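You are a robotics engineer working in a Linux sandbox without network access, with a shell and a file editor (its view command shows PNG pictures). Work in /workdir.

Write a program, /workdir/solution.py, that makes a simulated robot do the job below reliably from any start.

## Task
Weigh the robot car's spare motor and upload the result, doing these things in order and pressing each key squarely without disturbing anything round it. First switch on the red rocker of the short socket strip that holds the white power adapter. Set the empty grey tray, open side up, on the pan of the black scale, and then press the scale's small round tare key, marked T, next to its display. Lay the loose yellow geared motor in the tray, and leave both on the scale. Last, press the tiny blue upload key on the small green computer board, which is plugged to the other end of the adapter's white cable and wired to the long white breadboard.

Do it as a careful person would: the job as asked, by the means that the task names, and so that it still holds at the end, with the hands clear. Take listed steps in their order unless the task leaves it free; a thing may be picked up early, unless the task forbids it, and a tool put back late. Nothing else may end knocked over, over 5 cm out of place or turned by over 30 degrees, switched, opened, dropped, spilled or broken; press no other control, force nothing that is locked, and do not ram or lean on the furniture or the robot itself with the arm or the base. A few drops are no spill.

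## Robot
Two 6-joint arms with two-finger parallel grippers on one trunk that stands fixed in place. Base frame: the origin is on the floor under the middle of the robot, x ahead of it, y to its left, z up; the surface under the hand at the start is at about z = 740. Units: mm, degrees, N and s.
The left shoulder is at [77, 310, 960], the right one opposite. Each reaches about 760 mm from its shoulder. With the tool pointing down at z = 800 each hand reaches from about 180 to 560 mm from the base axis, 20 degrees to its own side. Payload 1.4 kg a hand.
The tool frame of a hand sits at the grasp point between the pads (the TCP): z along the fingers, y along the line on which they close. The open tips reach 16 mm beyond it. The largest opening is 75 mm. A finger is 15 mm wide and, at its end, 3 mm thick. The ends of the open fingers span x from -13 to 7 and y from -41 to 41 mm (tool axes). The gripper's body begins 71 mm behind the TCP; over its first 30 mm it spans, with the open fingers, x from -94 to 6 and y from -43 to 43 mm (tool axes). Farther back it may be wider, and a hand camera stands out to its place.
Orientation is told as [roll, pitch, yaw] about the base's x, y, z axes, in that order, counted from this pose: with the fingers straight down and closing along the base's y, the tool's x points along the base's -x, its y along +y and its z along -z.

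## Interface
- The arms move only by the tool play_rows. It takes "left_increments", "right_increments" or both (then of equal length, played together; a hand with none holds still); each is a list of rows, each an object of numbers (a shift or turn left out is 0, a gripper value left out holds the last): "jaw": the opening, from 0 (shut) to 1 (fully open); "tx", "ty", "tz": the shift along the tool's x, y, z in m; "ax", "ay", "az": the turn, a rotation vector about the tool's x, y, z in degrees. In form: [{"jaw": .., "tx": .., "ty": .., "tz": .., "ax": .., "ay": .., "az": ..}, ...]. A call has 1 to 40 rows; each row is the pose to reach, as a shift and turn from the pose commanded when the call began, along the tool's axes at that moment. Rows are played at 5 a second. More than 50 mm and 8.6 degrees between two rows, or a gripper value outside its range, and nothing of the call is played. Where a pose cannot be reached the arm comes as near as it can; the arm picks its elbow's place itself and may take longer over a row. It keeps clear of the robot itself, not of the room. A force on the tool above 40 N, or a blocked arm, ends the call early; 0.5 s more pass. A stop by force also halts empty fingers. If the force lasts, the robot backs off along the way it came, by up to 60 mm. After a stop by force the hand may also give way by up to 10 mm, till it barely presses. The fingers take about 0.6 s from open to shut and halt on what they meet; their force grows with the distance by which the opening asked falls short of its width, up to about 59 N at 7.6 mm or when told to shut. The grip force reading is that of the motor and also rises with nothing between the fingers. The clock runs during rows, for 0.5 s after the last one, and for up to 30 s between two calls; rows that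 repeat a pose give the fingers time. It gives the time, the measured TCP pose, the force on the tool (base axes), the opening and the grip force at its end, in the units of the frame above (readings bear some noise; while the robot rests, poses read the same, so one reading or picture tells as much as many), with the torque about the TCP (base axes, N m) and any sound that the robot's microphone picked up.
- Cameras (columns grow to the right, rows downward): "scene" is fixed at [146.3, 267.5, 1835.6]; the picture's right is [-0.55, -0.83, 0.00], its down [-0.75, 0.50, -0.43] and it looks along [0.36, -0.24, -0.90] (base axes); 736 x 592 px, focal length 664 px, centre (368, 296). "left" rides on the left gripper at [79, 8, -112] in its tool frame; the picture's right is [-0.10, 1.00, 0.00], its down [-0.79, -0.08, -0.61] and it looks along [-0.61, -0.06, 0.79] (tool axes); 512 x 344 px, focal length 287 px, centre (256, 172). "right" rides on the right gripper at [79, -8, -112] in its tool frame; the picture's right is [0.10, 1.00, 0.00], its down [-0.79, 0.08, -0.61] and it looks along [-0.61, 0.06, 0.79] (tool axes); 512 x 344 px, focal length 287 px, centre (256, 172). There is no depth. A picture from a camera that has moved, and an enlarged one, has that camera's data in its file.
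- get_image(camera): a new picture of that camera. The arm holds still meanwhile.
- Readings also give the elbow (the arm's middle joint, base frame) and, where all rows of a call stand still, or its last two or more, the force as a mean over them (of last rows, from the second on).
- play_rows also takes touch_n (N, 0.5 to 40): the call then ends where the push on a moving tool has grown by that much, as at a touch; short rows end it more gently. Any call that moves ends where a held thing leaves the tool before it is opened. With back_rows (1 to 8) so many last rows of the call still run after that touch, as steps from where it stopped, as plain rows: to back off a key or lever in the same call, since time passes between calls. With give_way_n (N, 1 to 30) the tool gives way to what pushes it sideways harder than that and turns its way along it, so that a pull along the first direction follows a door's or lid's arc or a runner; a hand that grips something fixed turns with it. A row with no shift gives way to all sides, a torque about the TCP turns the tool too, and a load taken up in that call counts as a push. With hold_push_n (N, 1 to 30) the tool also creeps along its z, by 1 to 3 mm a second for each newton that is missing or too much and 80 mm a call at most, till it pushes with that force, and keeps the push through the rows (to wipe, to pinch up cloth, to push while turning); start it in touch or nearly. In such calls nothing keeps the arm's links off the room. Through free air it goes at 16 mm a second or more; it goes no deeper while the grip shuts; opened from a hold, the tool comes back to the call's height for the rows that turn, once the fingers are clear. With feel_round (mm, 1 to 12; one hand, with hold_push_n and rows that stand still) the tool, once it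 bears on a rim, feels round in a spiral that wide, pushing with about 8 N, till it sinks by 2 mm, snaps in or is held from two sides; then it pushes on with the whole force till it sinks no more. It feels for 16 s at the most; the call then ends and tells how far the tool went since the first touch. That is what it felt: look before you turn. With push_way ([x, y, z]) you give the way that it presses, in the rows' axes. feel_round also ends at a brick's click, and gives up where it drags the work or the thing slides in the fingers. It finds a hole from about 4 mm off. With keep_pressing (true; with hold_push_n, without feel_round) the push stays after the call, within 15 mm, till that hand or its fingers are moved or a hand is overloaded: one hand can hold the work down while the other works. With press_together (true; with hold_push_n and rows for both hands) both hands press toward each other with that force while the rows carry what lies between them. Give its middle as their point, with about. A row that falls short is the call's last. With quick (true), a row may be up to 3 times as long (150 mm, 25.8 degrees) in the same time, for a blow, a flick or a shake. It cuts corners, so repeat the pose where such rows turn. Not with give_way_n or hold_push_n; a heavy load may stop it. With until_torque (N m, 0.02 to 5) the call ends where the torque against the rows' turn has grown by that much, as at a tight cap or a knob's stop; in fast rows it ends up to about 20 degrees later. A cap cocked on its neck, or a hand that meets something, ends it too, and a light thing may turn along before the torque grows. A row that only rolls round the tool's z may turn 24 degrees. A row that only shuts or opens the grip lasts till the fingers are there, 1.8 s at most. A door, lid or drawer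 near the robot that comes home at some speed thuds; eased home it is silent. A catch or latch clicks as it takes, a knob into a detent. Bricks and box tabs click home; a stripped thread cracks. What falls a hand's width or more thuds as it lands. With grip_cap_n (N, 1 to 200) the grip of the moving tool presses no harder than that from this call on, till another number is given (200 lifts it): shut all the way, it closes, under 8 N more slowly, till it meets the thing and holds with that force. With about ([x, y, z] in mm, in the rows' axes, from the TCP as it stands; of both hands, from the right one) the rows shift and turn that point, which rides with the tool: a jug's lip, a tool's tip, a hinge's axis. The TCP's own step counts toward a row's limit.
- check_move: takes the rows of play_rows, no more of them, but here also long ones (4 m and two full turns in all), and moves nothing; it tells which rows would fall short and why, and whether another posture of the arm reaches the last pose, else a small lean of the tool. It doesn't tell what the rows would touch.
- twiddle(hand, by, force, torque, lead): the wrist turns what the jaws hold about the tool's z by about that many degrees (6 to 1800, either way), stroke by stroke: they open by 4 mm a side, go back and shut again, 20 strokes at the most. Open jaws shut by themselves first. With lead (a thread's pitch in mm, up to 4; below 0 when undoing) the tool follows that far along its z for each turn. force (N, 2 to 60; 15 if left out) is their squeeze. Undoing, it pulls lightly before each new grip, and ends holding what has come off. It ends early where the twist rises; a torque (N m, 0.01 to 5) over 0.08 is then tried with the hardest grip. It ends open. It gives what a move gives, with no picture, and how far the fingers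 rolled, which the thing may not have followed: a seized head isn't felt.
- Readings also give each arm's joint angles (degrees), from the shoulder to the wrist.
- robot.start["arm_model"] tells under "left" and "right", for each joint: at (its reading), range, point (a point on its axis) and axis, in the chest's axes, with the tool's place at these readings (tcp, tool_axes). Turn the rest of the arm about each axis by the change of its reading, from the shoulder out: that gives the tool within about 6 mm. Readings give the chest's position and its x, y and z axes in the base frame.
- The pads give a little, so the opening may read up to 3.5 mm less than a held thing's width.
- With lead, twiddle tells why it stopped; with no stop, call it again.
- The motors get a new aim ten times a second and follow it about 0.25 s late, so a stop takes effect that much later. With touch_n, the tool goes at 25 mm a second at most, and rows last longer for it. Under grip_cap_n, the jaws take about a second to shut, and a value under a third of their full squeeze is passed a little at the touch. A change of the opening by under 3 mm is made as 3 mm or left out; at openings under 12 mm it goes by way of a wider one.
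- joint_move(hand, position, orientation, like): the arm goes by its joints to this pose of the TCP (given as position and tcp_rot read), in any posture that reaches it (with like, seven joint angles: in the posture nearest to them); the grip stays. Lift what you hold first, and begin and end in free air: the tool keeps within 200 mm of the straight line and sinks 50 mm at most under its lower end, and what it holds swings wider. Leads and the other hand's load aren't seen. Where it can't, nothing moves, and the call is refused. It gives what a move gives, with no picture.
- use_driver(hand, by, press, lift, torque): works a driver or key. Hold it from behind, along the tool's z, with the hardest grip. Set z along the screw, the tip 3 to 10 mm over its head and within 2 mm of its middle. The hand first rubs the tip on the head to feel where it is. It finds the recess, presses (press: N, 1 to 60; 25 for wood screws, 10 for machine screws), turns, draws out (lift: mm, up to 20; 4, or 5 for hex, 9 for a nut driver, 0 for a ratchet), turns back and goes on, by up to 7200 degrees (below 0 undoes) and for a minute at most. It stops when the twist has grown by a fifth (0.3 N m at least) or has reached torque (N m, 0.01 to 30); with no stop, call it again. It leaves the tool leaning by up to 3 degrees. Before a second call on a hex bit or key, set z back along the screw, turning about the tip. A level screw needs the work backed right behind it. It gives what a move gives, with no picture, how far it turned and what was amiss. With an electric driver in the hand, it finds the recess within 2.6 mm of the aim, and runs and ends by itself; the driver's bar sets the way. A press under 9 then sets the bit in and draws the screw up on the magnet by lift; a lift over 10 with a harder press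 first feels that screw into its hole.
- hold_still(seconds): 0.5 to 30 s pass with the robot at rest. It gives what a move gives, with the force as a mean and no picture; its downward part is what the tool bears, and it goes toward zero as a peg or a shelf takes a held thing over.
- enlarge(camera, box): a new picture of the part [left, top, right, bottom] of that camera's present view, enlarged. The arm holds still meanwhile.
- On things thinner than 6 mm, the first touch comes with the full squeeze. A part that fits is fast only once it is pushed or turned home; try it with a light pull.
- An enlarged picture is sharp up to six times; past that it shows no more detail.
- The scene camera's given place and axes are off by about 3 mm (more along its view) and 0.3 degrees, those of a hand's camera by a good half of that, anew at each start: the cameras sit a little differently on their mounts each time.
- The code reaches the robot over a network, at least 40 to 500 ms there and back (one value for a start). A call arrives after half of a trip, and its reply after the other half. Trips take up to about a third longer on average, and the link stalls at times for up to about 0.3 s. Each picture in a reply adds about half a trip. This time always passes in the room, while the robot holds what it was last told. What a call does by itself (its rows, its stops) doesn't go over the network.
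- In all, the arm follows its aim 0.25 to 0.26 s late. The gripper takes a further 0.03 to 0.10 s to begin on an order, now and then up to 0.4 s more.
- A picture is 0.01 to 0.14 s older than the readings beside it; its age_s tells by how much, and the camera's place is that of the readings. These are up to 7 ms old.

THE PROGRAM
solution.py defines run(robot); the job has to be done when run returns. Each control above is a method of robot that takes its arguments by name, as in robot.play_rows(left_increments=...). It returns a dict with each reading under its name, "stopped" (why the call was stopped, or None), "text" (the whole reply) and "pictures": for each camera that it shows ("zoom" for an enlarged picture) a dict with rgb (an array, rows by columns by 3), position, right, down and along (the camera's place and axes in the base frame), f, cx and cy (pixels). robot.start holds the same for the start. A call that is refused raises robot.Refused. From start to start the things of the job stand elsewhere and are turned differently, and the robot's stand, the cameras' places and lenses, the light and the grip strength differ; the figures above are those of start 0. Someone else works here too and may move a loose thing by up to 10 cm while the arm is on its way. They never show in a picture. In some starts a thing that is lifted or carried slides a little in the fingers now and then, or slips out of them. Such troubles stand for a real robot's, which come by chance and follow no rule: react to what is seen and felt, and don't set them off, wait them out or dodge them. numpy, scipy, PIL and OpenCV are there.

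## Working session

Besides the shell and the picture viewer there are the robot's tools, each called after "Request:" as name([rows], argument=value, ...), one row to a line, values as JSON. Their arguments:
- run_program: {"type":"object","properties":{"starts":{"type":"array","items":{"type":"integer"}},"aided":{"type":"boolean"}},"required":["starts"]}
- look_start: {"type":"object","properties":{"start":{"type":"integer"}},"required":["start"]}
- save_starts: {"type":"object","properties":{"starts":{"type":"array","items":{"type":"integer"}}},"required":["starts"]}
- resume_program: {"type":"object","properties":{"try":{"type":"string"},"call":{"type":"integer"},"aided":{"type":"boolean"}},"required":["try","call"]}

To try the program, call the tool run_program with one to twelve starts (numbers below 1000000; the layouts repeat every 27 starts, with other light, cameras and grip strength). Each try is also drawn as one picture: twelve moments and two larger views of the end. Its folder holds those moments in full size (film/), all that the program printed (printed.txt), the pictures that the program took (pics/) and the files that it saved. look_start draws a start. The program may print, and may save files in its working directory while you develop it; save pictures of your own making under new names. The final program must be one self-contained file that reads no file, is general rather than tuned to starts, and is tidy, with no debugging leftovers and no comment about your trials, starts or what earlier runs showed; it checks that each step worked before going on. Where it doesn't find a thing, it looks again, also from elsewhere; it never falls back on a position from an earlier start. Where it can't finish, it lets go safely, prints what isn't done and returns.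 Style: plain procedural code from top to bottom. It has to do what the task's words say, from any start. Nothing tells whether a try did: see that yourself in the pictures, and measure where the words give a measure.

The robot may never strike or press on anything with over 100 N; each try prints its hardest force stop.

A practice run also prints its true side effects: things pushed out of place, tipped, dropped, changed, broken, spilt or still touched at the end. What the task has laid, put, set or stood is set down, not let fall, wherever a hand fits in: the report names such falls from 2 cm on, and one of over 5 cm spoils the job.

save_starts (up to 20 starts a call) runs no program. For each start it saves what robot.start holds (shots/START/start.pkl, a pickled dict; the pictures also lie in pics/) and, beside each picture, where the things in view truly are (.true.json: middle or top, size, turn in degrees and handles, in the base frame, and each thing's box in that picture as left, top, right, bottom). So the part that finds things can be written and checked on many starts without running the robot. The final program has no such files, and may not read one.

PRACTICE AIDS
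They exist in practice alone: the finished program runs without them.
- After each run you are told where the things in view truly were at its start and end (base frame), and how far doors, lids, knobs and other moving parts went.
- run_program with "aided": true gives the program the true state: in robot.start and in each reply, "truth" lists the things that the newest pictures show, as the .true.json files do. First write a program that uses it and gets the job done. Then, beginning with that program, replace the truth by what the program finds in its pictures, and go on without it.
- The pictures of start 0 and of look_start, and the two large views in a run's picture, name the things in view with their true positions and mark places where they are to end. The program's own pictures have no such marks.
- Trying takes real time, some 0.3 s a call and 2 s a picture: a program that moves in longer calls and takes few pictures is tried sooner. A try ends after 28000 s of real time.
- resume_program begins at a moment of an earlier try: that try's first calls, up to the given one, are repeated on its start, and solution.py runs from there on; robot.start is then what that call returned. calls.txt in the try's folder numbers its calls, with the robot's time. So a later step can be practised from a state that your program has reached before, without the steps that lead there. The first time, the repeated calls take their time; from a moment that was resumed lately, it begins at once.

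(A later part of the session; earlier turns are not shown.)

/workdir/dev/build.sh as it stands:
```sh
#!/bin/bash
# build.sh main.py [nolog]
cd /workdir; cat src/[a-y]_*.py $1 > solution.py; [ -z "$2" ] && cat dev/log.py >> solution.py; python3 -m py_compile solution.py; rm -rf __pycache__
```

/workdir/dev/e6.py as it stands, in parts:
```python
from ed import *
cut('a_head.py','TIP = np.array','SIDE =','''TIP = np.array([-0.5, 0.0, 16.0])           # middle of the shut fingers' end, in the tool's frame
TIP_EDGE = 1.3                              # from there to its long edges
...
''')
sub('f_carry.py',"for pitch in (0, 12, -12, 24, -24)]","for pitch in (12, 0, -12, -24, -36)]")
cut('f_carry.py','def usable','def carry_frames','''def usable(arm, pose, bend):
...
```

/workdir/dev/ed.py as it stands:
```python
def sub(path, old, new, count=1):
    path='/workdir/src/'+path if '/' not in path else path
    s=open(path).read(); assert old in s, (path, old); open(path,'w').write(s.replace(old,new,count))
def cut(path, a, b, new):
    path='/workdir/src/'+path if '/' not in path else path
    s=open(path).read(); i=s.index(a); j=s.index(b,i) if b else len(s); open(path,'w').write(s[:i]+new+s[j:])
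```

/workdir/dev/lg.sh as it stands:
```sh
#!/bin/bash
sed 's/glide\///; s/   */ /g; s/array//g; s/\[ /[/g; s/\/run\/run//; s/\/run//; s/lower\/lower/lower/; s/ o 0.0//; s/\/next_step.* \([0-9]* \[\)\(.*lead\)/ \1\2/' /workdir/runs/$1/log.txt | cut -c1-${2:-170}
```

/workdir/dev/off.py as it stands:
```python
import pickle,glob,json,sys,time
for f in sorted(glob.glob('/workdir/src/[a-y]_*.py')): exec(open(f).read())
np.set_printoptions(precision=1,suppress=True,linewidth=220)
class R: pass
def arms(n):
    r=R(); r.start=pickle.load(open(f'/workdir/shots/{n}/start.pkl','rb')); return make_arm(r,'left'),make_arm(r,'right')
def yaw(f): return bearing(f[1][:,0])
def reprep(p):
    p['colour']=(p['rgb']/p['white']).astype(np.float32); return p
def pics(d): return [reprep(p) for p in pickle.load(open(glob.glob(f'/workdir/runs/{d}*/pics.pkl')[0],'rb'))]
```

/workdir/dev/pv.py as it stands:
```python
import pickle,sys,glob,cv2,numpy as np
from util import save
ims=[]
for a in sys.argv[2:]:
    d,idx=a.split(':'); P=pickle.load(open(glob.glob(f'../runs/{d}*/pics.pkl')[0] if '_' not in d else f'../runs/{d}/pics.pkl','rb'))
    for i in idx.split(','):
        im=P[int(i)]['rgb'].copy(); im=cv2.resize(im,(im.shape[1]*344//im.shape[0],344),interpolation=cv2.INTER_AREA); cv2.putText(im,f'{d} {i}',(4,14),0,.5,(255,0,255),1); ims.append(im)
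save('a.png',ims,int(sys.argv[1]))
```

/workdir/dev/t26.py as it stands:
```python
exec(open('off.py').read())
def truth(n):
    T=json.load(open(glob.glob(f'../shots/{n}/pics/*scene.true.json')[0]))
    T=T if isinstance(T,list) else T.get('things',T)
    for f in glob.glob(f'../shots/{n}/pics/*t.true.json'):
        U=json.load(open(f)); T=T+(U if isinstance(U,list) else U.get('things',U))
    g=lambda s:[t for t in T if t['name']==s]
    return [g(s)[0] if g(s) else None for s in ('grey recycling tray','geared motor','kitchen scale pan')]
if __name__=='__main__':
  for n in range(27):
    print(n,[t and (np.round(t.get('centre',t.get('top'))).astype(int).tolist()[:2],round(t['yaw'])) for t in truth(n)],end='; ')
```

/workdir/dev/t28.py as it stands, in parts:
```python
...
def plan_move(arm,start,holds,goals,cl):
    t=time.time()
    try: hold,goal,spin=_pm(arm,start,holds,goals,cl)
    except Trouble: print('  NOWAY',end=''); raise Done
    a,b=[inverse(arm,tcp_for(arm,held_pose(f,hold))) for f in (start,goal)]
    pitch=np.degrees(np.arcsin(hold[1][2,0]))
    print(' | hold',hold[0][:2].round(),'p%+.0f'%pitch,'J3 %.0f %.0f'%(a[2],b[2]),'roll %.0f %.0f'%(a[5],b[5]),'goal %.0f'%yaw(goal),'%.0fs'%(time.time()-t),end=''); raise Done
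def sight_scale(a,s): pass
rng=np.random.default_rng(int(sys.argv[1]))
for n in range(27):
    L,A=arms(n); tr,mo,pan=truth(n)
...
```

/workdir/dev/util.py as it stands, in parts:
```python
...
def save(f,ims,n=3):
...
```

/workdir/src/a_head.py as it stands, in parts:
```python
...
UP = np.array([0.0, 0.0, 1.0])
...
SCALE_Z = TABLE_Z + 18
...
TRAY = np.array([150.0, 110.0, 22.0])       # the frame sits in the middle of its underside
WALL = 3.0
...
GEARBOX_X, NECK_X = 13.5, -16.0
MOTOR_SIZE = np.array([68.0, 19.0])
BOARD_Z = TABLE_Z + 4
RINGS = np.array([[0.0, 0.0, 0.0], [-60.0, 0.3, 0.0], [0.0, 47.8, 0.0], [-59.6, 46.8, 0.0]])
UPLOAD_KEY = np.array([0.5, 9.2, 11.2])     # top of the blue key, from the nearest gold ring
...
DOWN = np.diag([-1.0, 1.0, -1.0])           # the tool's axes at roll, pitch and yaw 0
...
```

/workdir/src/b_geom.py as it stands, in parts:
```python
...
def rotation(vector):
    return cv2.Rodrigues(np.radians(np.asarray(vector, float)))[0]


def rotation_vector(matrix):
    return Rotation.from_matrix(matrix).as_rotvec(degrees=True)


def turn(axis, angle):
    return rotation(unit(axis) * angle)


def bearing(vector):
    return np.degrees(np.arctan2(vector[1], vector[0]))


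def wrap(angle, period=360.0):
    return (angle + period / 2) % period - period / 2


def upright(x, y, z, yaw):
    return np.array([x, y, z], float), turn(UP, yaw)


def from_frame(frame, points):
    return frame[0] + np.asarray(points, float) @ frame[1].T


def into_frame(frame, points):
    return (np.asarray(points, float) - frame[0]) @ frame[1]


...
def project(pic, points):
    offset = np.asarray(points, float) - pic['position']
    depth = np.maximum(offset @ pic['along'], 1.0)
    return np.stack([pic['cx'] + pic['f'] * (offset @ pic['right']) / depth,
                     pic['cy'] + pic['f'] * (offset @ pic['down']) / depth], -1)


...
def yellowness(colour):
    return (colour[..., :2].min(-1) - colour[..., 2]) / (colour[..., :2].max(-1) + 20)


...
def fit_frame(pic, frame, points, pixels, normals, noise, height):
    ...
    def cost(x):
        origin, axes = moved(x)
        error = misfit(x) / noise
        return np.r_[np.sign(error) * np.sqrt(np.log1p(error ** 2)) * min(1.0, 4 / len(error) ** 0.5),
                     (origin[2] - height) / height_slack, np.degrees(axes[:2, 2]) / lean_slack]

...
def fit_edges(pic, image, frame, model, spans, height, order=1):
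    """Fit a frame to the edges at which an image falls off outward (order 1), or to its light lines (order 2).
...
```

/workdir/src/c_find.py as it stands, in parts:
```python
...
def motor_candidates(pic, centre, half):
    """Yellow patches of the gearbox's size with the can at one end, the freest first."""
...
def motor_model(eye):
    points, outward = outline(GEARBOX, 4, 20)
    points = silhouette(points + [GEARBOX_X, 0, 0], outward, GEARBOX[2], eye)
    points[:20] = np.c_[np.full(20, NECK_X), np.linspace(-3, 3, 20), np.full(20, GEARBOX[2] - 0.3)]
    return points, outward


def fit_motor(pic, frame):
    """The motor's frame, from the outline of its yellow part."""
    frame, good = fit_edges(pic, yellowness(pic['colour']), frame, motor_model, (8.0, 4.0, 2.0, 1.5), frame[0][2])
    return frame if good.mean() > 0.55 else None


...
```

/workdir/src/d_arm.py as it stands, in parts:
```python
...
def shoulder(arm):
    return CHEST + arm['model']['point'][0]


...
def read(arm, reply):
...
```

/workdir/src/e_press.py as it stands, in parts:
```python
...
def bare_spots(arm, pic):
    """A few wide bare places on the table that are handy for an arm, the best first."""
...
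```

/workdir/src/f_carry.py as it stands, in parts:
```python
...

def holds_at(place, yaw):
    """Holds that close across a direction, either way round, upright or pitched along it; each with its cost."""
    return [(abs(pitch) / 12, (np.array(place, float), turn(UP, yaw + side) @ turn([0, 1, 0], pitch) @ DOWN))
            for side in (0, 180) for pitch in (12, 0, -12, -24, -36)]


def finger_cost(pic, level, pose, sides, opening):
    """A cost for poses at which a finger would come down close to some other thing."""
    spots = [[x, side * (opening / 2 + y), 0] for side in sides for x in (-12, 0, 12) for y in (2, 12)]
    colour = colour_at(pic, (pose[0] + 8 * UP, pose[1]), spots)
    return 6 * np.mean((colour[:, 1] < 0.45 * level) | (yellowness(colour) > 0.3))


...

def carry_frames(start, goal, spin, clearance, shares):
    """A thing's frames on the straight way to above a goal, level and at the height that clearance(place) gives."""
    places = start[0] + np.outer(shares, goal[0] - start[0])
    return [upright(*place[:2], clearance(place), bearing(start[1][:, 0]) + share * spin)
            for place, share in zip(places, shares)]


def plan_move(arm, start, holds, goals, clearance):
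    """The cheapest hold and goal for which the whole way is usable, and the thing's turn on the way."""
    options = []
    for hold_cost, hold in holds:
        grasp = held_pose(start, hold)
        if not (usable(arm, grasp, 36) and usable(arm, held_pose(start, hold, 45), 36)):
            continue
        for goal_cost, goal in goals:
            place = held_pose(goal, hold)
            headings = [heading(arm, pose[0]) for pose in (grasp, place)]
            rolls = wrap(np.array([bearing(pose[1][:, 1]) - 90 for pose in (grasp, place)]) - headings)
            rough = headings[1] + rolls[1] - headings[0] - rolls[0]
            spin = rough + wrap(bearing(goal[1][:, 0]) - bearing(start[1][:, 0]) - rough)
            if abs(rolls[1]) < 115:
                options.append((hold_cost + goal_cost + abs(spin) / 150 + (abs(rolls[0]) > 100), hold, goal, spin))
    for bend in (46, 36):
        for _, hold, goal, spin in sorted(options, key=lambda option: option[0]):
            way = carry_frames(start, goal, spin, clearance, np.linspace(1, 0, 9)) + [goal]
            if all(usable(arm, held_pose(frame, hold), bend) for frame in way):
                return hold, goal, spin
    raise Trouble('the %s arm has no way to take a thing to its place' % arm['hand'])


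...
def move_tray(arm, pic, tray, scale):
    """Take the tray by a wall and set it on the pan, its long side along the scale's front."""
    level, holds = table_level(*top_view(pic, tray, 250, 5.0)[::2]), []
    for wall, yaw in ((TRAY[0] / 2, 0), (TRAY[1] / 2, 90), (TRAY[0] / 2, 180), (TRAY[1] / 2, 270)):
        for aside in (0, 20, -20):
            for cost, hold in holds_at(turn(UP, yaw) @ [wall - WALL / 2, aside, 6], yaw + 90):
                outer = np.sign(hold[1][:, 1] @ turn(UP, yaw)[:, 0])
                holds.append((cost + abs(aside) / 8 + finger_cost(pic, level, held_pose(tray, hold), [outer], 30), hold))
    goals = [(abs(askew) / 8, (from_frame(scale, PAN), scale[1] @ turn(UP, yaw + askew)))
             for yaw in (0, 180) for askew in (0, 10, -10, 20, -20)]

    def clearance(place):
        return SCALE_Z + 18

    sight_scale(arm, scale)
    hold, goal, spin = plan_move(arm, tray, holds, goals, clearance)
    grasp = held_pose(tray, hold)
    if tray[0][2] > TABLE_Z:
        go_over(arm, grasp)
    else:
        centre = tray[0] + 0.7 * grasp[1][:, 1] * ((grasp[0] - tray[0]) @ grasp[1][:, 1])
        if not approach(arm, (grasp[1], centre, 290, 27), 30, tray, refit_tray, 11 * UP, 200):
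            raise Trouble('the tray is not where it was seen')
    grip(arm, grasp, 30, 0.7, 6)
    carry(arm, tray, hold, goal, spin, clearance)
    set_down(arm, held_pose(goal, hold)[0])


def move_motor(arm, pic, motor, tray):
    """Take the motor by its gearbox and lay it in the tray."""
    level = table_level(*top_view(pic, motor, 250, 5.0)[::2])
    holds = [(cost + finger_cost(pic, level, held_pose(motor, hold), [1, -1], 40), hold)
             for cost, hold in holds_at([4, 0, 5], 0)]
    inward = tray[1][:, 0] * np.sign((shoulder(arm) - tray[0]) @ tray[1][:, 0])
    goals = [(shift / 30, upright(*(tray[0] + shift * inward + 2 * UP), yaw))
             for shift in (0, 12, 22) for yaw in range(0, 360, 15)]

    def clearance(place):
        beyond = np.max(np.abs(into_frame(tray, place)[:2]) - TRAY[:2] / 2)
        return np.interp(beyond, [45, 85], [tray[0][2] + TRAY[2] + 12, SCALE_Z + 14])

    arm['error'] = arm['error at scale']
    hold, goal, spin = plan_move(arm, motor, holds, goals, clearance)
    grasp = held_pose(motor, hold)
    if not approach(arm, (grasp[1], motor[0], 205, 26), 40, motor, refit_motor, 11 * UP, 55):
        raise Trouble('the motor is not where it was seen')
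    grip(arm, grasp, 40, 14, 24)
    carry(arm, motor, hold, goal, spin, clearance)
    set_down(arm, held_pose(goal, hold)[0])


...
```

```bash
cd /workdir/dev && cat > e7.py <<'E'
from ed import *
cut('f_carry.py','def carry_frames','def plan_move','''def carry_frames(start, goal, spin, clearance, shares):
    """A thing's frames on the straight way to above a goal, at the height that clearance(place) gives."""
    places = start[0] + np.outer(shares, goal[0] - start[0])
    yaw = bearing(start[1][:, 0])
    lean = rotation_vector(goal[1] @ turn(UP, -yaw - spin))
    return [(np.r_[place[:2], clearance(place)], rotation(share * lean) @ turn(UP, yaw + share * spin))
            for place, share in zip(places, shares)]


''')
sub('f_carry.py','''    goals = [(shift / 30, upright(*(tray[0] + shift * inward + 2 * UP), yaw))
             for shift in (0, 12, 22) for yaw in range(0, 360, 15)]
''','''    hinge = np.cross(UP, shoulder(arm) - tray[0])
    goals = [(shift / 30 + lean / 4, (tray[0] + shift * inward + 2 * UP, turn(hinge, lean) @ turn(UP, yaw)))
             for shift in (0, 12, 22) for lean in (0, 10) for yaw in range(0, 360, 15)]
''')
sub('f_carry.py','[tray[0][2] + TRAY[2] + 12, SCALE_Z + 14]','[tray[0][2] + TRAY[2] + 16, SCALE_Z + 14]')
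E
python3 e7.py; sed -i "s/'goal %.0f'%yaw(goal)/'lean %.0f'%np.degrees(np.arccos(min(1,goal[1][2,2])))/" t28.py; (python3 t28.py 0 | sed 's/   */ /g' | grep -E "NOWAY|lean 10|^14") & (for s in 1 2 3; do python3 t28.py $s | sed 's/   */ /g' | grep -E "NOWAY|J3 [0-9]* (3|4[0-5])|[0-9][0-9]s" & done; wait); wait; nproc
```

```text
2 | hold [-74. 0.] p+0 J3 99 71 roll 55 104 lean 0 4s | hold [4. 0.] p-24 J3 135 58 roll -99 -34 lean 0 13s
7 | hold [74. 0.] p+0 J3 54 62 roll -30 110 lean 0 2s | hold [4. 0.] p-24 J3 104 52 roll -90 -14 lean 0 12s
13 | hold [ -0. -54.] p-24 J3 117 53 roll -49 23 lean 0 3s | hold [4. 0.] p-24 J3 110 53 roll 52 15 lean 0 10s
19 | hold [ 0. 54.] p-24 J3 115 56 roll -14 29 lean 0 3s | hold [4. 0.] p-24 J3 115 51 roll 80 19 lean 0 10s
20 | hold [-74. 0.] p-12 J3 63 69 roll -65 105 lean 0 4s NOWAY
23 | hold [ -0. -54.] p-24 J3 68 56 roll -57 27 lean 0 4s | hold [4. 0.] p-24 J3 124 51 roll 26 3 lean 0 11s
24 | hold [-74. 0.] p+0 J3 73 65 roll -35 108 lean 0 3s | hold [4. 0.] p-24 J3 120 52 roll -103 -31 lean 0 10s
7 | hold [74. 0.] p+0 J3 58 68 roll -25 102 lean 0 3s | hold [4. 0.] p-24 J3 110 51 roll -85 -40 lean 0 12s
10 | hold [74. 0.] p-24 J3 123 59 roll -61 -64 lean 0 5s | hold [4. 0.] p-24 J3 136 51 roll -89 -5 lean 0 14s
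16 | hold [ 0. 54.] p-12 J3 114 49 roll -42 21 lean 0 2s NOWAY
24 | hold [-74. 0.] p+0 J3 68 60 roll -32 100 lean 0 4s | hold [4. 0.] p-24 J3 120 52 roll -98 -12 lean 0 13s
14 | hold [-74. 0.] p+0 J3 81 65 roll 9 110 lean 0 2s | hold [4. 0.] p+12 J3 132 50 roll -5 -95 lean 10 3s
7 | hold [ 74. -20.] p+0 J3 53 49 roll -26 106 lean 0 6s | hold [4. 0.] p-24 J3 101 54 roll -83 -7 lean 0 19s
19 | hold [ 0. 54.] p-24 J3 116 67 roll -14 27 lean 0 2s | hold [4. 0.] p-24 J3 118 56 roll 82 17 lean 0 11s
22 | hold [-74. 0.] p+0 J3 105 90 roll -18 107 lean 0 2s NOWAY
24 | hold [-74. 0.] p+0 J3 59 48 roll -31 102 lean 0 11s | hold [4. 0.] p-24 J3 114 51 roll -96 -10 lean 0 15s
2
```

```bash
cd /workdir/dev && cat > e8.py <<'E'
from ed import *
cut('f_carry.py','def carry_frames','def plan_move','''def carry_frames(start, goal, spin, clearance, shares):
    """A thing's frames on the straight way to above a goal, level and at the height that clearance(place) gives."""
    places = start[0] + np.outer(shares, goal[0] - start[0])
    return [upright(*place[:2], clearance(place), bearing(start[1][:, 0]) + share * spin)
            for place, share in zip(places, shares)]


''')
cut('f_carry.py','def holds_at','def finger_cost','''def holds_at(place, yaw, pitches, leans):
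    """Holds that close across a direction, either way round, pitched along it and leaning across it; with costs.

    A positive pitch brings the wide side of the fingers down toward the table, a negative one the camera.
    """
    return [(max(-pitch / 12, (pitch / 12) ** 2) + abs(lean) / 4,
             (place + abs(lean) / 6 * UP, turn(UP, yaw + side) @ rotation([lean, 0, 0]) @ rotation([0, pitch, 0]) @ DOWN))
            for side in (0, 180) for pitch in pitches for lean in leans]


''')
cut('f_carry.py','    hinge = np.cross','    def clearance(place):\n        beyond','''    goals = [(shift / 30, upright(*(tray[0] + shift * inward + 2 * UP), yaw))
             for shift in (0, 12, 22) for yaw in range(0, 360, 15)]

''')
sub('f_carry.py',"holds_at([4, 0, 5], 0)]","holds_at(MOTOR_HOLD, 0, range(-36, 25, 12), (0, 12, -12))]")
sub('f_carry.py',"holds_at(turn(UP, yaw) @ [wall - WALL / 2, aside, 6], yaw + 90):","holds_at(turn(UP, yaw) @ [wall - WALL / 2, aside, 6], yaw + 90, range(-24, 13, 12), [0]):")
sub('a_head.py',"MOTOR_SIZE = np.array([68.0, 19.0])\n","MOTOR_SIZE = np.array([68.0, 19.0])\nMOTOR_HOLD = np.array([4.0, 0.0, 5.0])      # where the fingers' end goes\n")
E
python3 e8.py; sed -i "s/'lean %.0f'%np.degrees(np.arccos(min(1,goal\[1\]\[2,2\])))/'lean %.0f'%np.degrees(np.arcsin(hold[1][2,1]))/; s/for n in range(27):/for n in (14,16,20,22,3,24):/" t28.py; for s in 0 1 2 3 4 5; do python3 t28.py $s | sed 's/   */ /g; s/| hold[^|]*//' | tr '\n' ';' & [ $((s%2)) = 1 ] && wait; echo; done
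```

```text
14 | hold [4. 0.] p+12 J3 132 55 roll 5 -96 lean -12 2s;16 | hold [4. 0.] p+12 J3 143 51 roll 47 94 lean 0 0s;20 | hold [4. 0.] p+0 J3 114 53 roll -46 104 lean 12 3s;22 | hold [4. 0.] p+12 J3 147 51 roll 60 94 lean 0 1s;3 | hold [4. 0.] p+0 J3 122 53 roll -24 -99 lean -12 3s;24 | hold [4. 0.] p+0 J3 134 54 roll 77 103 lean 12 8s;14 | hold [4. 0.] p+12 J3 136 60 roll -17 84 lean 12 1s;16 | hold [4. 0.] p+12 J3 142 50 roll 47 95 lean 0 0s;20 | hold [4. 0.] p+0 J3 111 52 roll -47 103 lean 12 5s;22 | hold [4. 0.] p+0 J3 154 54 roll 73 102 lean 0 1s;3 | hold [4. 0.] p-23 J3 141 54 roll -33 -42 lean -12 14s;24 | hold [4. 0.] p+0 J3 140 57 roll 85 108 lean 12 9s;

14 | hold [4. 0.] p+12 J3 138 51 roll -15 72 lean 12 1s;16 | hold [4. 0.] p+12 J3 145 53 roll 43 92 lean 0 0s;20 | hold [4. 0.] p+0 J3 113 53 roll -47 102 lean 12 3s;22 | hold [4. 0.] p+12 J3 149 54 roll 64 97 lean 0 1s;3 | hold [4. 0.] p+0 J3 126 54 roll -34 -105 lean -12 3s;24 | hold [4. 0.] p+0 J3 137 59 roll 78 104 lean 12 9s;14 | hold [4. 0.] p+12 J3 131 62 roll -10 102 lean 12 1s;16 | hold [4. 0.] p+12 J3 126 52 roll 61 -101 lean -12 4s;20 | hold [4. 0.] p+0 J3 114 54 roll -46 103 lean 12 5s;22 | hold [4. 0.] p+12 J3 150 55 roll 63 95 lean 0 1s;3 | hold [4. 0.] p+0 J3 123 53 roll -22 -96 lean -12 5s;24 | hold [4. 0.] p+0 J3 133 54 roll 80 106 lean 12 10s;

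14 | hold [4. 0.] p+12 J3 122 54 roll -16 101 lean 12 3s;16 | hold [4. 0.] p+12 J3 143 52 roll 50 99 lean 0 1s;20 NOWAY ;22 | hold [4. 0.] p+12 J3 147 51 roll 60 94 lean 0 1s;3 | hold [4. 0.] p+0 J3 111 56 roll -37 83 lean 12 2s;24 | hold [4. 0.] p+0 J3 134 56 roll 81 107 lean 12 8s;14 | hold [4. 0.] p+12 J3 129 57 roll -11 101 lean 12 2s;16 | hold [4. 0.] p+12 J3 131 52 roll 57 -86 lean -12 2s;20 | hold [4. 0.] p+0 J3 119 50 roll -55 82 lean 12 6s;22 | hold [4. 0.] p+12 J3 154 61 roll 56 92 lean 12 4s;3 | hold [4. 0.] p+0 J3 123 57 roll -26 -99 lean -12 6s;24 | hold [4. 0.] p+0 J3 127 52 roll 74 102 lean 12 10s;
```

```bash
cd /workdir/dev && cat > e9.py <<'E'
from ed import *
sub('f_carry.py',"+ abs(lean) / 4,","+ abs(lean) / 2.5,")
sub('f_carry.py','''for yaw in range(0, 360, 15)]

    def clear''','''for yaw in range(0, 360, 15)]
    goals += [(12, upright(*bare_spots(arm, pic)[0], yaw)) for yaw in range(0, 360, 30)]

    def clear''')
sub('f_carry.py','''    goals += [(12, upright(*bare_spots(arm, pic)[0], yaw)) for yaw in range(0, 360, 30)]
''','''    halfway = bare_spots(arm, pic)[0]
    goals += [(12, upright(*halfway, yaw)) for yaw in range(0, 360, 30)]
''')
sub('f_carry.py','"""Take the motor by its gearbox and lay it in the tray."""','"""Take the motor by its gearbox and lay it in the tray or, if no one hold serves for that, at a handier place."""')
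E
python3 e9.py; python3 t28.py 4 | sed 's/   */ /g; s/| hold[^|]*//' | tr '\n' ';'; cd ..; dev/build.sh src/z_run.py
```

```text
14 | hold [4. 0.] p+12 J3 122 54 roll -16 101 lean 12 1s;16 | hold [4. 0.] p+12 J3 143 52 roll 50 99 lean 0 0s;20 NOWAY ;22 | hold [4. 0.] p+12 J3 147 51 roll 60 94 lean 0 2s;3 | hold [4. 0.] p-24 J3 142 57 roll -37 -31 lean 0 4s;24 | hold [4. 0.] p-24 J3 119 51 roll -97 4 lean 0 9s;
```

Request:
run_program(starts=[1,28,16,14], aided=true)

```text
start 1: the program ran to its end; ended at 306 s after 244 calls; force stops 0; side effects: none; picture: runs/024_start1/film.png
truly, at the start (base frame, mm): short socket rail switch middle [619.0, 235.0, 784.0], turned to -12.0 degrees (shut -12.0, open 12.0); grey recycling tray middle [339.0, 14.0, 751.0], turned 79.0 degrees; kitchen scale pan top [540.0, -52.0, 758.0], turned 0.0 degrees; kitchen scale tare button middle [595.0, -156.0, 759.0], slid to -0.0 (shut 0.0, open 2.0); geared motor middle [301.0, -195.0, 751.0], turned -19.0 degrees; grey recycling tray floor top [339.0, 14.0, 742.0], turned 79.0 degrees; kitchen scale middle [540.0, -70.0, 749.0], turned 0.0 degrees; marker pen middle [430.0, -340.0, 749.0], turned -70.0 degrees
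truly, at the end (base frame, mm): short socket rail switch middle [621.0, 235.0, 784.0], turned to 12.0 degrees (shut -12.0, open 12.0); grey recycling tray middle [543.0, -59.0, 769.0], turned -180.0 degrees; kitchen scale pan top [540.0, -52.0, 758.0], turned 0.0 degrees; kitchen scale tare button middle [595.0, -156.0, 759.0], slid to -0.0 (shut 0.0, open 2.0); geared motor middle [537.0, -62.0, 773.0], turned -46.0 degrees; grey recycling tray floor top [543.0, -59.0, 760.0], turned -180.0 degrees; pliers middle [427.0, -520.0, 748.0], turned -98.0 degrees; marker pen middle [430.0, -340.0, 749.0], turned -70.0 degrees; insulating tape middle [490.0, -690.0, 749.0], turned -90.0 degrees; empty tape core middle [435.0, -755.0, 749.0], turned -90.0 degrees
truly, parts that move: short socket rail switch turns from -12 (shut) to 12 (open) degrees: -12 at the start, -12 to 12 on the way, 12 at the end; kitchen scale tare button slides from 0 (shut) to 2 (open) mm: -0 at the start, -0 to 2 on the way, -0 at the end; upload button slides from 0 (shut) to 1 (open) mm: -0 at the start, -0 to 1 on the way, -0 at the end
Trouble: the motor is not where it was seen
The motor is weighed and the result uploaded.

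start 28: the program ran to its end; ended at 306 s after 210 calls; force stops 0; side effects: none; picture: runs/024_start28/film.png
truly, at the start (base frame, mm): short socket rail switch middle [619.0, 235.0, 784.0], turned to -12.0 degrees (shut -12.0, open 12.0); grey recycling tray middle [339.0, 14.0, 751.0], turned 79.0 degrees; kitchen scale pan top [540.0, -52.0, 758.0], turned 0.0 degrees; kitchen scale tare button middle [595.0, -156.0, 759.0], slid to -0.0 (shut 0.0, open 2.0); geared motor middle [301.0, -195.0, 751.0], turned -19.0 degrees; grey recycling tray floor top [339.0, 14.0, 742.0], turned 79.0 degrees; marker pen middle [430.0, -340.0, 749.0], turned -70.0 degrees; kitchen scale middle [540.0, -70.0, 749.0], turned 0.0 degrees
truly, at the end (base frame, mm): short socket rail switch middle [621.0, 235.0, 784.0], turned to 12.0 degrees (shut -12.0, open 12.0); grey recycling tray middle [541.0, -56.0, 769.0], turned 180.0 degrees; kitchen scale pan top [540.0, -52.0, 758.0], turned 0.0 degrees; kitchen scale tare button middle [595.0, -156.0, 759.0], slid to -0.0 (shut 0.0, open 2.0); geared motor middle [301.0, -195.0, 751.0], turned -19.0 degrees; grey recycling tray floor top [541.0, -56.0, 760.0], turned 180.0 degrees; pliers middle [427.0, -520.0, 748.0], turned -98.0 degrees; marker pen middle [430.0, -340.0, 749.0], turned -70.0 degrees; insulating tape middle [490.0, -690.0, 749.0], turned -90.0 degrees; empty tape core middle [435.0, -755.0, 749.0], turned -90.0 degrees
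truly, parts that move: short socket rail switch turns from -12 (shut) to 12 (open) degrees: -12 at the start, -12 to 12 on the way, 12 at the end; kitchen scale tare button slides from 0 (shut) to 2 (open) mm: -0 at the start, -0 to 2 on the way, -0 at the end
Trouble: the motor is not where it was seen
Trouble: the motor is not where it was seen
Trouble: the motor is not where it was seen
Trouble: the motor is not where it was seen
Trouble: the motor is not where it was seen
Trouble: the motor is not where it was seen
Not done: lay the motor in the tray; press the upload key

start 16: the program ran to its end; ended at 391 s after 281 calls; force stops 0; side effects: none; picture: runs/024_start16/film.png
truly, at the start (base frame, mm): short socket rail switch middle [619.0, 235.0, 784.0], turned to -12.0 degrees (shut -12.0, open 12.0); grey recycling tray middle [256.0, -37.0, 751.0], turned -91.0 degrees; kitchen scale pan top [540.0, -52.0, 758.0], turned 0.0 degrees; kitchen scale tare button middle [595.0, -156.0, 759.0], slid to -0.0 (shut 0.0, open 2.0); geared motor middle [224.0, -220.0, 751.0], turned -131.0 degrees; grey recycling tray floor top [256.0, -37.0, 742.0], turned -91.0 degrees; kitchen scale middle [540.0, -70.0, 749.0], turned 0.0 degrees; marker pen middle [430.0, -340.0, 749.0], turned -70.0 degrees
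truly, at the end (base frame, mm): short socket rail switch middle [621.0, 235.0, 784.0], turned to 12.0 degrees (shut -12.0, open 12.0); grey recycling tray middle [542.0, -55.0, 769.0], turned -170.0 degrees; kitchen scale pan top [540.0, -52.0, 758.0], turned 0.0 degrees; kitchen scale tare button middle [595.0, -156.0, 759.0], slid to -0.0 (shut 0.0, open 2.0); geared motor middle [517.0, -59.0, 773.0], turned -136.0 degrees; grey recycling tray floor top [542.0, -55.0, 760.0], turned -170.0 degrees; pliers middle [427.0, -520.0, 748.0], turned -98.0 degrees; marker pen middle [430.0, -340.0, 749.0], turned -70.0 degrees; insulating tape middle [490.0, -690.0, 749.0], turned -90.0 degrees; empty tape core middle [435.0, -755.0, 749.0], turned -90.0 degrees
truly, parts that move: short socket rail switch turns from -12 (shut) to 12 (open) degrees: -12 at the start, -12 to 12 on the way, 12 at the end; kitchen scale tare button slides from 0 (shut) to 2 (open) mm: -0 at the start, -0 to 1.2 on the way, -0 at the end; upload button slides from 0 (shut) to 1 (open) mm: -0 at the start, -0 to 1 on the way, -0 at the end
Trouble: the motor is not where it was seen
The motor is weighed and the result uploaded.

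start 14: the program ran to its end; ended at 283 s after 221 calls; force stops 0; side effects: none; picture: runs/024_start14/film.png
truly, at the start (base frame, mm): short socket rail switch middle [619.0, 285.0, 784.0], turned to -12.0 degrees (shut -12.0, open 12.0); grey recycling tray middle [304.0, 47.0, 751.0], turned 125.0 degrees; kitchen scale pan top [540.0, -2.0, 758.0], turned 0.0 degrees; kitchen scale tare button middle [595.0, -106.0, 759.0], slid to -0.0 (shut 0.0, open 2.0); geared motor middle [223.0, -195.0, 751.0], turned 130.0 degrees; grey recycling tray floor top [304.0, 47.0, 742.0], turned 125.0 degrees; marker pen middle [430.0, -290.0, 749.0], turned -70.0 degrees; kitchen scale middle [540.0, -20.0, 749.0], turned 0.0 degrees; pliers middle [427.0, -470.0, 748.0], turned -98.0 degrees; computer power plug middle [651.0, -238.0, 744.0], turned -54.0 degrees
truly, at the end (base frame, mm): short socket rail switch middle [621.0, 285.0, 784.0], turned to 12.0 degrees (shut -12.0, open 12.0); grey recycling tray middle [304.0, 47.0, 751.0], turned 125.0 degrees; kitchen scale pan top [540.0, -2.0, 758.0], turned 0.0 degrees; kitchen scale tare button middle [595.0, -106.0, 759.0], slid to -0.0 (shut 0.0, open 2.0); geared motor middle [223.0, -195.0, 751.0], turned 130.0 degrees; grey recycling tray floor top [304.0, 47.0, 742.0], turned 125.0 degrees; pliers middle [427.0, -470.0, 748.0], turned -98.0 degrees; marker pen middle [430.0, -290.0, 749.0], turned -70.0 degrees; insulating tape middle [490.0, -640.0, 749.0], turned -90.0 degrees; empty tape core middle [435.0, -705.0, 749.0], turned -90.0 degrees
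truly, parts that move: short socket rail switch turns from -12 (shut) to 12 (open) degrees: -12 at the start, -12 to 12 on the way, 12 at the end; kitchen scale tare button slides from 0 (shut) to 2 (open) mm: -0 at the start, -0 to -0 on the way, -0 at the end
Trouble: the fingers came down on something
Trouble: the fingers came down on something
Trouble: the fingers came down on something
Trouble: the fingers came down on something
Trouble: the fingers came down on something
Trouble: the fingers came down on something
Not done: set the tray on the pan; tare the scale; lay the motor in the tray; press the upload key
```

```bash
cd /workdir && dev/lg.sh 024_start28 150 | awk '/STEP 11100/{f=1} f' | head -32; echo =====; dev/lg.sh 024_start14 150 | awk '/plan/{f=1} f' | head -24;  echo =====; dev/lg.sh 024_start16 150 | grep -E "STEP|TROUBLE|TIP|LOWERED|plan|FOUND motor"
```

```text
STEP 11100
 scenepic 20
 FOUND scale [547.9 -155.3 758. ] 0
 FOUND tray [545. -55. 758.] 0
 FOUND motor [307.7 -194.3 740. ] 72
 plan [307.7 -194.3 740. ] 72 ('hold', ([4., 0., 5.]), 'y', ([0., 1., 0.]), 'z', ([0.4, 0. , -0.9]), 'goal', ([545., -55., 760.]), '30', 'spin -42') 3
160.7 r travel [300.4 -227.2 915.4] [8. -4.9 120.6 59.8 69.4 -63.1] lead [0.41 -0.28 0.38 0.01 -0.19 0.73] 
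163.2 r approach/move_motor 9 [295. -224.4 785.7] lead [0.07 0.07 0.58 -0.64 -0.36 0.37] F [1.1 -0.4 1.6] o 40.1 
 pic 21
 sight None error [1.6 8.5 6. 1.6 -6.4 -1.2] tip rel [-12.8 -30.1 45.7]
166.4 r approach/move_motor 3 [288.9 -251.5 809.8] lead [0.03 -0.53 -0.36 0.15 -0.46 -0. ] F [-0.3 0.5 -1.6] o 40.1 
 pic 22
 sight None error [1.6 8.5 6. 1.6 -6.4 -1.2] tip rel [-18.8 -57.3 69.8]
169.6 r approach/move_motor 3 [281. -276.1 832.4] lead [-0.17 -0.31 -0.54 0.5 -0.59 -0.22] F [-2.5 3. -1.5] o 40.1 
 pic 23
 sight None error [1.6 8.5 6. 1.6 -6.4 -1.2] tip rel [-26.4 -82. 92.7]
TROUBLE the motor is not where it was seen
173.5 r withdraw/park 6 [280.3 -276.3 915.7] lead [0. -0.24 -0.68 0.39 -0.45 -0.11] F [-1.7 0.5 -3.5] o 40.1 
174.7 r travel [270.3 -439.5 1004.5] [-30.6 4.4 91.4 84. 89.9 -30.9] lead [-0.2 0.7 -1.06 0.53 0.1 0.1 ] 
STEP 11100
 scenepic 24
 FOUND scale [547.9 -155.3 758. ] 0
 FOUND tray [547.5 -55. 758. ] 0
 FOUND motor [308. -194.4 740. ] 73
 plan [308. -194.4 740. ] 73 ('hold', ([4., 0., 5.]), 'y', ([0., 1., 0.]), 'z', ([0.4, 0. , -0.9]), 'goal', ([547.5, -55. , 760. ]), '30', 'spin -43')
184.4 r travel [301.2 -227.2 915.4] [8. -4.7 120.4 60. 69.3 -64.3] lead [0.25 -0.03 0.17 0.24 -0.31 0.64] 
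186.9 r approach/move_motor 9 [295.3 -224.8 785.7] lead [0.16 0.38 0.13 -0.31 -0.17 0.32] F [0.1 -0.2 3.4] o 40.1 
 pic 25
 sight None error [1.6 8.5 6. 1.6 -6.4 -1.2] tip rel [-12.7 -30.6 45.7]
190.1 r approach/move_motor 3 [290.3 -252. 810.2] lead [-0.1 -0.23 -0.55 0.34 -0.52 -0.28] F [-2.4 0.1 -1.2] o 40.1 
 pic 26
 sight None error [1.6 8.5 6. 1.6 -6.4 -1.2] tip rel [-17.2 -57.8 70.6]
=====
 plan [295. 55. 740.] 124 ('hold', ([-73.5, 0. , 6. ]), 'y', ([1., -0., 0.]), 'z', ([0., 0., -1.]), 'goal', ([532.8, 3.4, 758. ]), '20', 'spin -104') 
65.6 r withdraw/go_over 6 [496.5 -102.6 911.8] lead [-0.01 -0.84 -0.75 0.33 0.08 -0. ] F [-6.2 -3.3 -3.7] 
66.9 r travel [281.3 -16.8 911.9] [47.8 27.7 81.1 69.8 87.7 12.5] lead [0.16 -0.67 0.23 -0.02 0.14 0.03] 
68.2 r approach/move_tray 3 [279.9 -17. 870.9] lead [0.09 0.64 0.39 -0.42 0.13 0.14] F [0.6 0.7 2.1] o 30.1 
 pic 11
 sight 19.8 error [2. -6.8 12.8 0.8 5.5 -0.3] tip rel [-5.3 -82.4 144.6]
71.0 r approach/move_tray 2 [281. -17. 869.2] lead [0.28 0.61 0.16 -0.09 0.48 0.61] F [-1.2 -2.8 0.6] o 30.1 
 pic 12
 sight 3.8 error [-1. -5.1 14.6 0.8 5.1 -0.1] tip rel [-16.9 -70.5 131.1]
75.3 r grip/move_tray 9 [334. -6.3 790.6] lead [-0.29 0.68 -0.52 -0.4 -0.17 -0.18] F [-4.7 -4.8 1. ] o 30.1 
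76.7 r grip/move_tray 4 [337.1 -6.8 774. ] lead [-0.09 0.61 0.48 -0.52 -0.11 0.08] F [-0.5 -0.3 1.7] o 30.1 
 lower to [336.1 -5.9 746. ] tilt 0 q [47.4 46.9 85.4 44.9 94.3 13.1]
77.8 r creep/lower 2 [0.5 -0.6 22.3] lead [-0.16 0.58 0.6 -0.7 -0.44 0.1 ] F [0.4 -0.5 1.5] o 30.1 
78.8 r creep/lower 2 [-0.3 -0.3 15.8] lead [-0.02 0.72 0.24 -0.34 -0.02 0.16] F [-1.3 0.1 2. ] o 30.1 
79.9 r creep/lower 2 [-0.6 -0.3 12.3] lead [-0.1 1.03 0.23 -0.52 -0.07 0.08] F [0.6 1.5 2.6] o 30.1 
80.9 r creep/lower 2 [-0.4 -0.6 11.9] lead [-0.05 1.49 0.46 -1.17 0.22 0.13] F [0.1 0.7 4.6] o 30.1 
81.9 r creep/lower 2 [-0.8 -0.2 11.4] lead [-0.12 1.89 0.6 -1.82 0.05 0.05] F [-0.2 -0.9 7.3] o 30.1 
83.0 r creep/lower 2 [-0.5 -0.6 11. ] lead [-0.05 2.24 0.84 -2.61 0.29 0.12] F [-2.9 -2.4 8.9] o 29.7 
 LOWERED True [-0.5 -0.6 11. ]
 pic 13
84.0 r grip/move_tray 1 [-0.6 -0.3 11.9] lead [-0.14 1.18 0.17 -0.52 -0.09 0.04] F [0.9 1.2 3.8] o 30.1 
TROUBLE the fingers came down on something
86.2 r withdraw/park 8 [-1.4 -1.4 66.3] lead [-0.07 -1.04 -0.29 0.14 0.02 0. ] F [-3.8 -3.2 -2. ] o 30.1 
88.3 r withdraw/park 7 [-0.8 -1.6 169.7] lead [0.22 -0.45 -1.13 0.67 0.23 -0.03] F [-2.5 -2.5 -3. ] o 30.1 
=====
STEP 00000
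 TIP left [0.2 -0.1 13.4]
 LOWERED True [2. -0.5 -3.6]
STEP 10000
 FOUND motor [218.8 -225.7 740. ] -40
 TIP right [-0.3 -0. 15.7]
 plan [250. -42.5 740. ] 88 ('hold', ([-73.5, 0. , 6. ]), 'y', ([1., -0., 0.]), 'z', ([0. , 0.2, -1. ]), 'goal', ([535. , -56.7, 758. ]), '10', 'spin 
 LOWERED False [-0.9 -1.2 -0. ]
 LOWERED True [1.7 0.4 -2.7]
STEP 10000
 FOUND motor [218.6 -225.7 740. ] -40
 LOWERED True [-0.7 0.1 -1. ]
STEP 11100
 FOUND motor [218.5 -225.6 740. ] -40
 plan [218.5 -225.6 740. ] -40 ('hold', ([4., 0., 5.]), 'y', ([0., 1., 0.]), 'z', ([-0.2, 0. , -1. ]), 'goal', ([513.2, -60.6, 760. ]), '-75', 'spin -
TROUBLE the motor is not where it was seen
STEP 11100
 FOUND motor [285.2 -165.4 740. ] -77
 plan [285.2 -165.4 740. ] -77 ('hold', ([4., 0., 5.]), 'y', ([-0., -1., 0.]), 'z', ([0.2, -0. , -1. ]), 'goal', ([513.2, -60.6, 760. ]), '-45', 'spin
 LOWERED True [-0.4 -0.5 1.7]
 LOWERED True [1.9 -0.8 -2.3]
STEP 11100
 FOUND motor [512.3 -63.5 760. ] -45
 LOWERED True [-2.6 0.5 -4.1]
STEP 11110
 FOUND motor [512.3 -63.6 760. ] -45
 LOWERED True [-0.5 0.8 -1.1]
STEP 11110
 FOUND motor [512.4 -63.5 760. ] -45
 LOWERED True [-2.4 -0.6 -3.6]
STEP 11110
 FOUND motor [512.3 -63.5 760. ] -45
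 LOWERED True [-0.1 0. -2.2]
STEP 11111
 FOUND motor [512.3 -63.5 760. ] -45
```

```bash
cd /workdir/dev && python3 pv.py 3 024_start28:21,22,23 024_start14:11,12,13
```

```text
(no output)
```

View /workdir/dev/a.png

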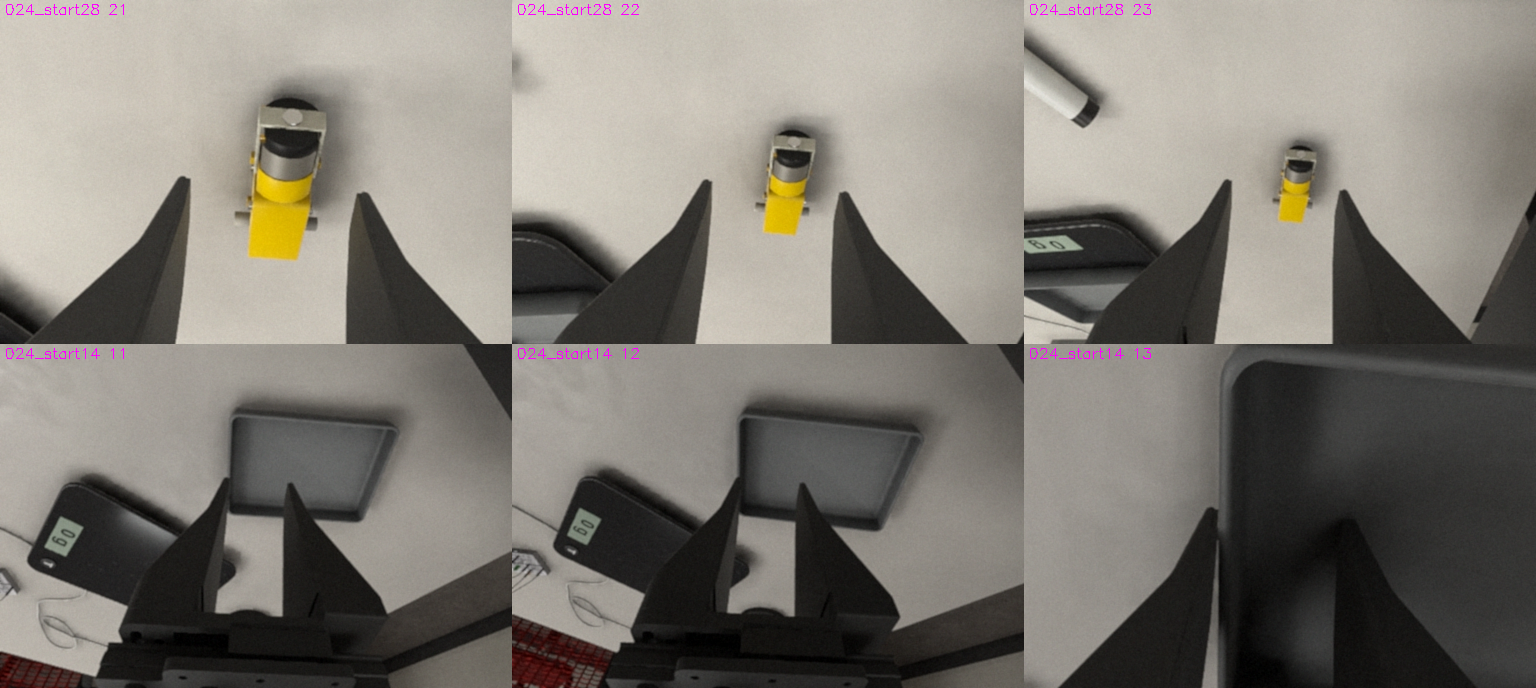

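```bash
cd /workdir/dev && cat > t29.py <<'E'
exec(open('off.py').read())
from util import save
ims=[]
for d in sys.argv[1:]:
  for i,p in enumerate(pics(d)):
    if p['cam']=='scene' or 'frame' not in p or abs(p['opening']-40)>2: continue
    fr=p['frame']; c=motor_candidates(p,fr[0],(70,70)); im=p['rgb'].copy(); g=None
    if c:
        f,good=fit_edges(dict(p,slack=(10.0,1.5)),yellowness(p['colour']),c[0],motor_model,(8.0,4.0,2.0,1.5),c[0][0][2]); g=good.reshape(4,-1).mean(1)
        pts=motor_model(into_frame(f,p['position']))[0]
        for q,ok in zip(project(p,from_frame(f,pts)),good): cv2.circle(im,tuple(np.round(q).astype(int)),1,(0,0,255) if ok else (255,0,0),-1)
    print(d,i,len(c),c and (c[0][0]-fr[0],'%.0f'%wrap(yaw(c[0])-yaw(fr))),g, c and f[0]-fr[0])
    if len(ims)<6: ims.append(im)
save('a.png',ims,3)
E
python3 t29.py 024_start28 024_start1 | cut -c1-150 | awk 'NR<5||NR>18'
```

```text
024_start28 21 1 (array([-4.6, 14.7,  0. ]), '1') [0. 0. 0. 0.] [ -69.2 -187.4   -1.2]
024_start28 22 1 (array([-4.4, 20. ,  0. ]), '-0') [0. 0. 0. 0.] [ -73.8 -185.3   -2.7]
024_start28 23 1 (array([-3.8, 28.4,  0. ]), '0') [0. 0. 0. 0.] [-100.5 -287.4  -10.4]
024_start28 25 1 (array([-4.9, 14.7,  0. ]), '-0') [0. 0. 0. 0.] [ -71.7 -193.5   -1.3]
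024_start28 43 1 (array([-4. , 28.8,  0. ]), '0') [0. 0. 0. 0.] [ -86.5 -218.1   -2.5]
024_start28 45 1 (array([-5.1, 14.7,  0. ]), '-1') [0. 0. 0. 0.] [ -70.6 -187.1   -1.6]
024_start28 46 1 (array([-4.7, 20.2,  0. ]), '-0') [0. 0. 0. 0.] [ -80.5 -216.4   -2.4]
024_start28 47 1 (array([-4.3, 28.9,  0. ]), '-0') [1.  1.  0.8 1. ] [-6.4 22.2 -1.6]
024_start28 48 1 (array([3. , 7.9, 0. ]), '-0') [0. 0. 0. 0.] [ -64.1 -202.6    1.2]
```

```bash
cd /workdir/dev && cat > t30.py <<'E'
exec(open('off.py').read())
p=pics('024_start28')[21]; fr=p['frame']; c=motor_candidates(p,fr[0],(70,70))[0]
_ff=fit_frame
def fit_frame(pic,frame,points,pixels,normals,noise,height):
    f,m=_ff(pic,frame,points,pixels,normals,noise,height)
    m0=((project(pic, from_frame(frame, points)) - pixels) * normals).sum(1)*np.linalg.norm(frame[0] - pic['position']) / pic['f']
    print(len(points),into_frame(frame,f[0]),'\n',m0[::3],'\n',m[::3]); return f,m
fit_edges(dict(p,slack=(10.0,1.5)),yellowness(p['colour']),c,motor_model,(8.0,4.0),740)
E
python3 t30.py
```

```text
36 [-212.2    0.1   -1.2] 
 [-0.5  0.1  0.  -0.1 -0.2  0.1 -0.2 -1.4 -1.4 -1.4 -1.5 -1.4] 
 [ 0.1  0.5  0.2  0.  -0.2 -0.1 -0.5  0.   0.  -0.  -0.1 -0. ]
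```

```bash
cd /workdir/dev && cat > e10.py <<'E'
from ed import *
sub('b_geom.py',"(origin[2] - height) / height_slack, np.degrees","x[:2] / 200, (origin[2] - height) / height_slack, np.degrees")
sub('c_find.py','''motor_model, (8.0, 4.0, 2.0, 1.5), frame[0][2])
    return frame if good.mean() > 0.55 else None''','''motor_model, (16.0, 8.0, 4.0, 2.0, 1.5), frame[0][2])
    return frame if good.mean() > 0.55 and good[:40].sum() > 8 else None''')
E
python3 e10.py; sed -i 's/(8.0,4.0,2.0,1.5)/(16.,8.0,4.0,2.0,1.5)/' t29.py; python3 t29.py 024_start28 024_start1 024_start16 016_start1 016_start26 015_start2 | cut -c1-150 | awk 'NR<4||NR>18'
```

```text
024_start28 21 1 (array([-4.6, 14.7,  0. ]), '1') [1.  1.  0.8 0.9] [-5.  15.2 -6. ]
024_start28 22 1 (array([-4.4, 20. ,  0. ]), '-0') [1.  1.  0.8 1. ] [-5.6 17.5 -4.3]
024_start28 23 1 (array([-3.8, 28.4,  0. ]), '0') [1.  1.  0.8 1. ] [-6.5 19.8 -0.5]
024_start28 43 1 (array([-4. , 28.8,  0. ]), '0') [1. 1. 1. 1.] [-6.6 17.6  1.1]
024_start28 45 1 (array([-5.1, 14.7,  0. ]), '-1') [1.  1.  0.8 1. ] [-5.4 16.7 -6.9]
024_start28 46 1 (array([-4.7, 20.2,  0. ]), '-0') [1.  1.  0.5 1. ] [-6.7  7.9  2.2]
024_start28 47 1 (array([-4.3, 28.9,  0. ]), '-0') [1. 1. 1. 1.] [-6.7 17.9  1.1]
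024_start28 48 1 (array([3. , 7.9, 0. ]), '-0') [1.  1.  1.  0.9] [ 0.9 -0.9 -0. ]
024_start16 19 0 [] None []
024_start16 20 1 (array([58.7, 43.4,  0. ]), '130') [0.  1.  0.7 0.8] [69.6 49.8 -6.9]
024_start16 21 0 [] None []
024_start16 23 1 (array([-0.3,  1.6,  0. ]), '4') [1.  1.  0.8 0. ] [-0.8  2.4 -6.7]
024_start16 24 1 (array([-0.6,  1.3,  0. ]), '1') [1.  1.  0.8 0.2] [-0.6  0.6  0.2]
016_start26 21 1 (array([-2.4,  2.6,  0. ]), '0') [1.  1.  0.8 0.8] [-2.6  4.1 -7.5]
016_start26 22 1 (array([0.5, 2.3, 0. ]), '-2') [1.  1.  0.9 0.8] [-0.6  0.6 -0.4]
015_start2 19 1 (array([-1.6,  4. ,  0. ]), '3') [1.  1.  0.8 0.8] [-2.7  4.7 -4.5]
015_start2 20 1 (array([-0.7,  1.4,  0. ]), '-2') [1.  1.  1.  0.8] [-0.7 -0.1  0. ]
```

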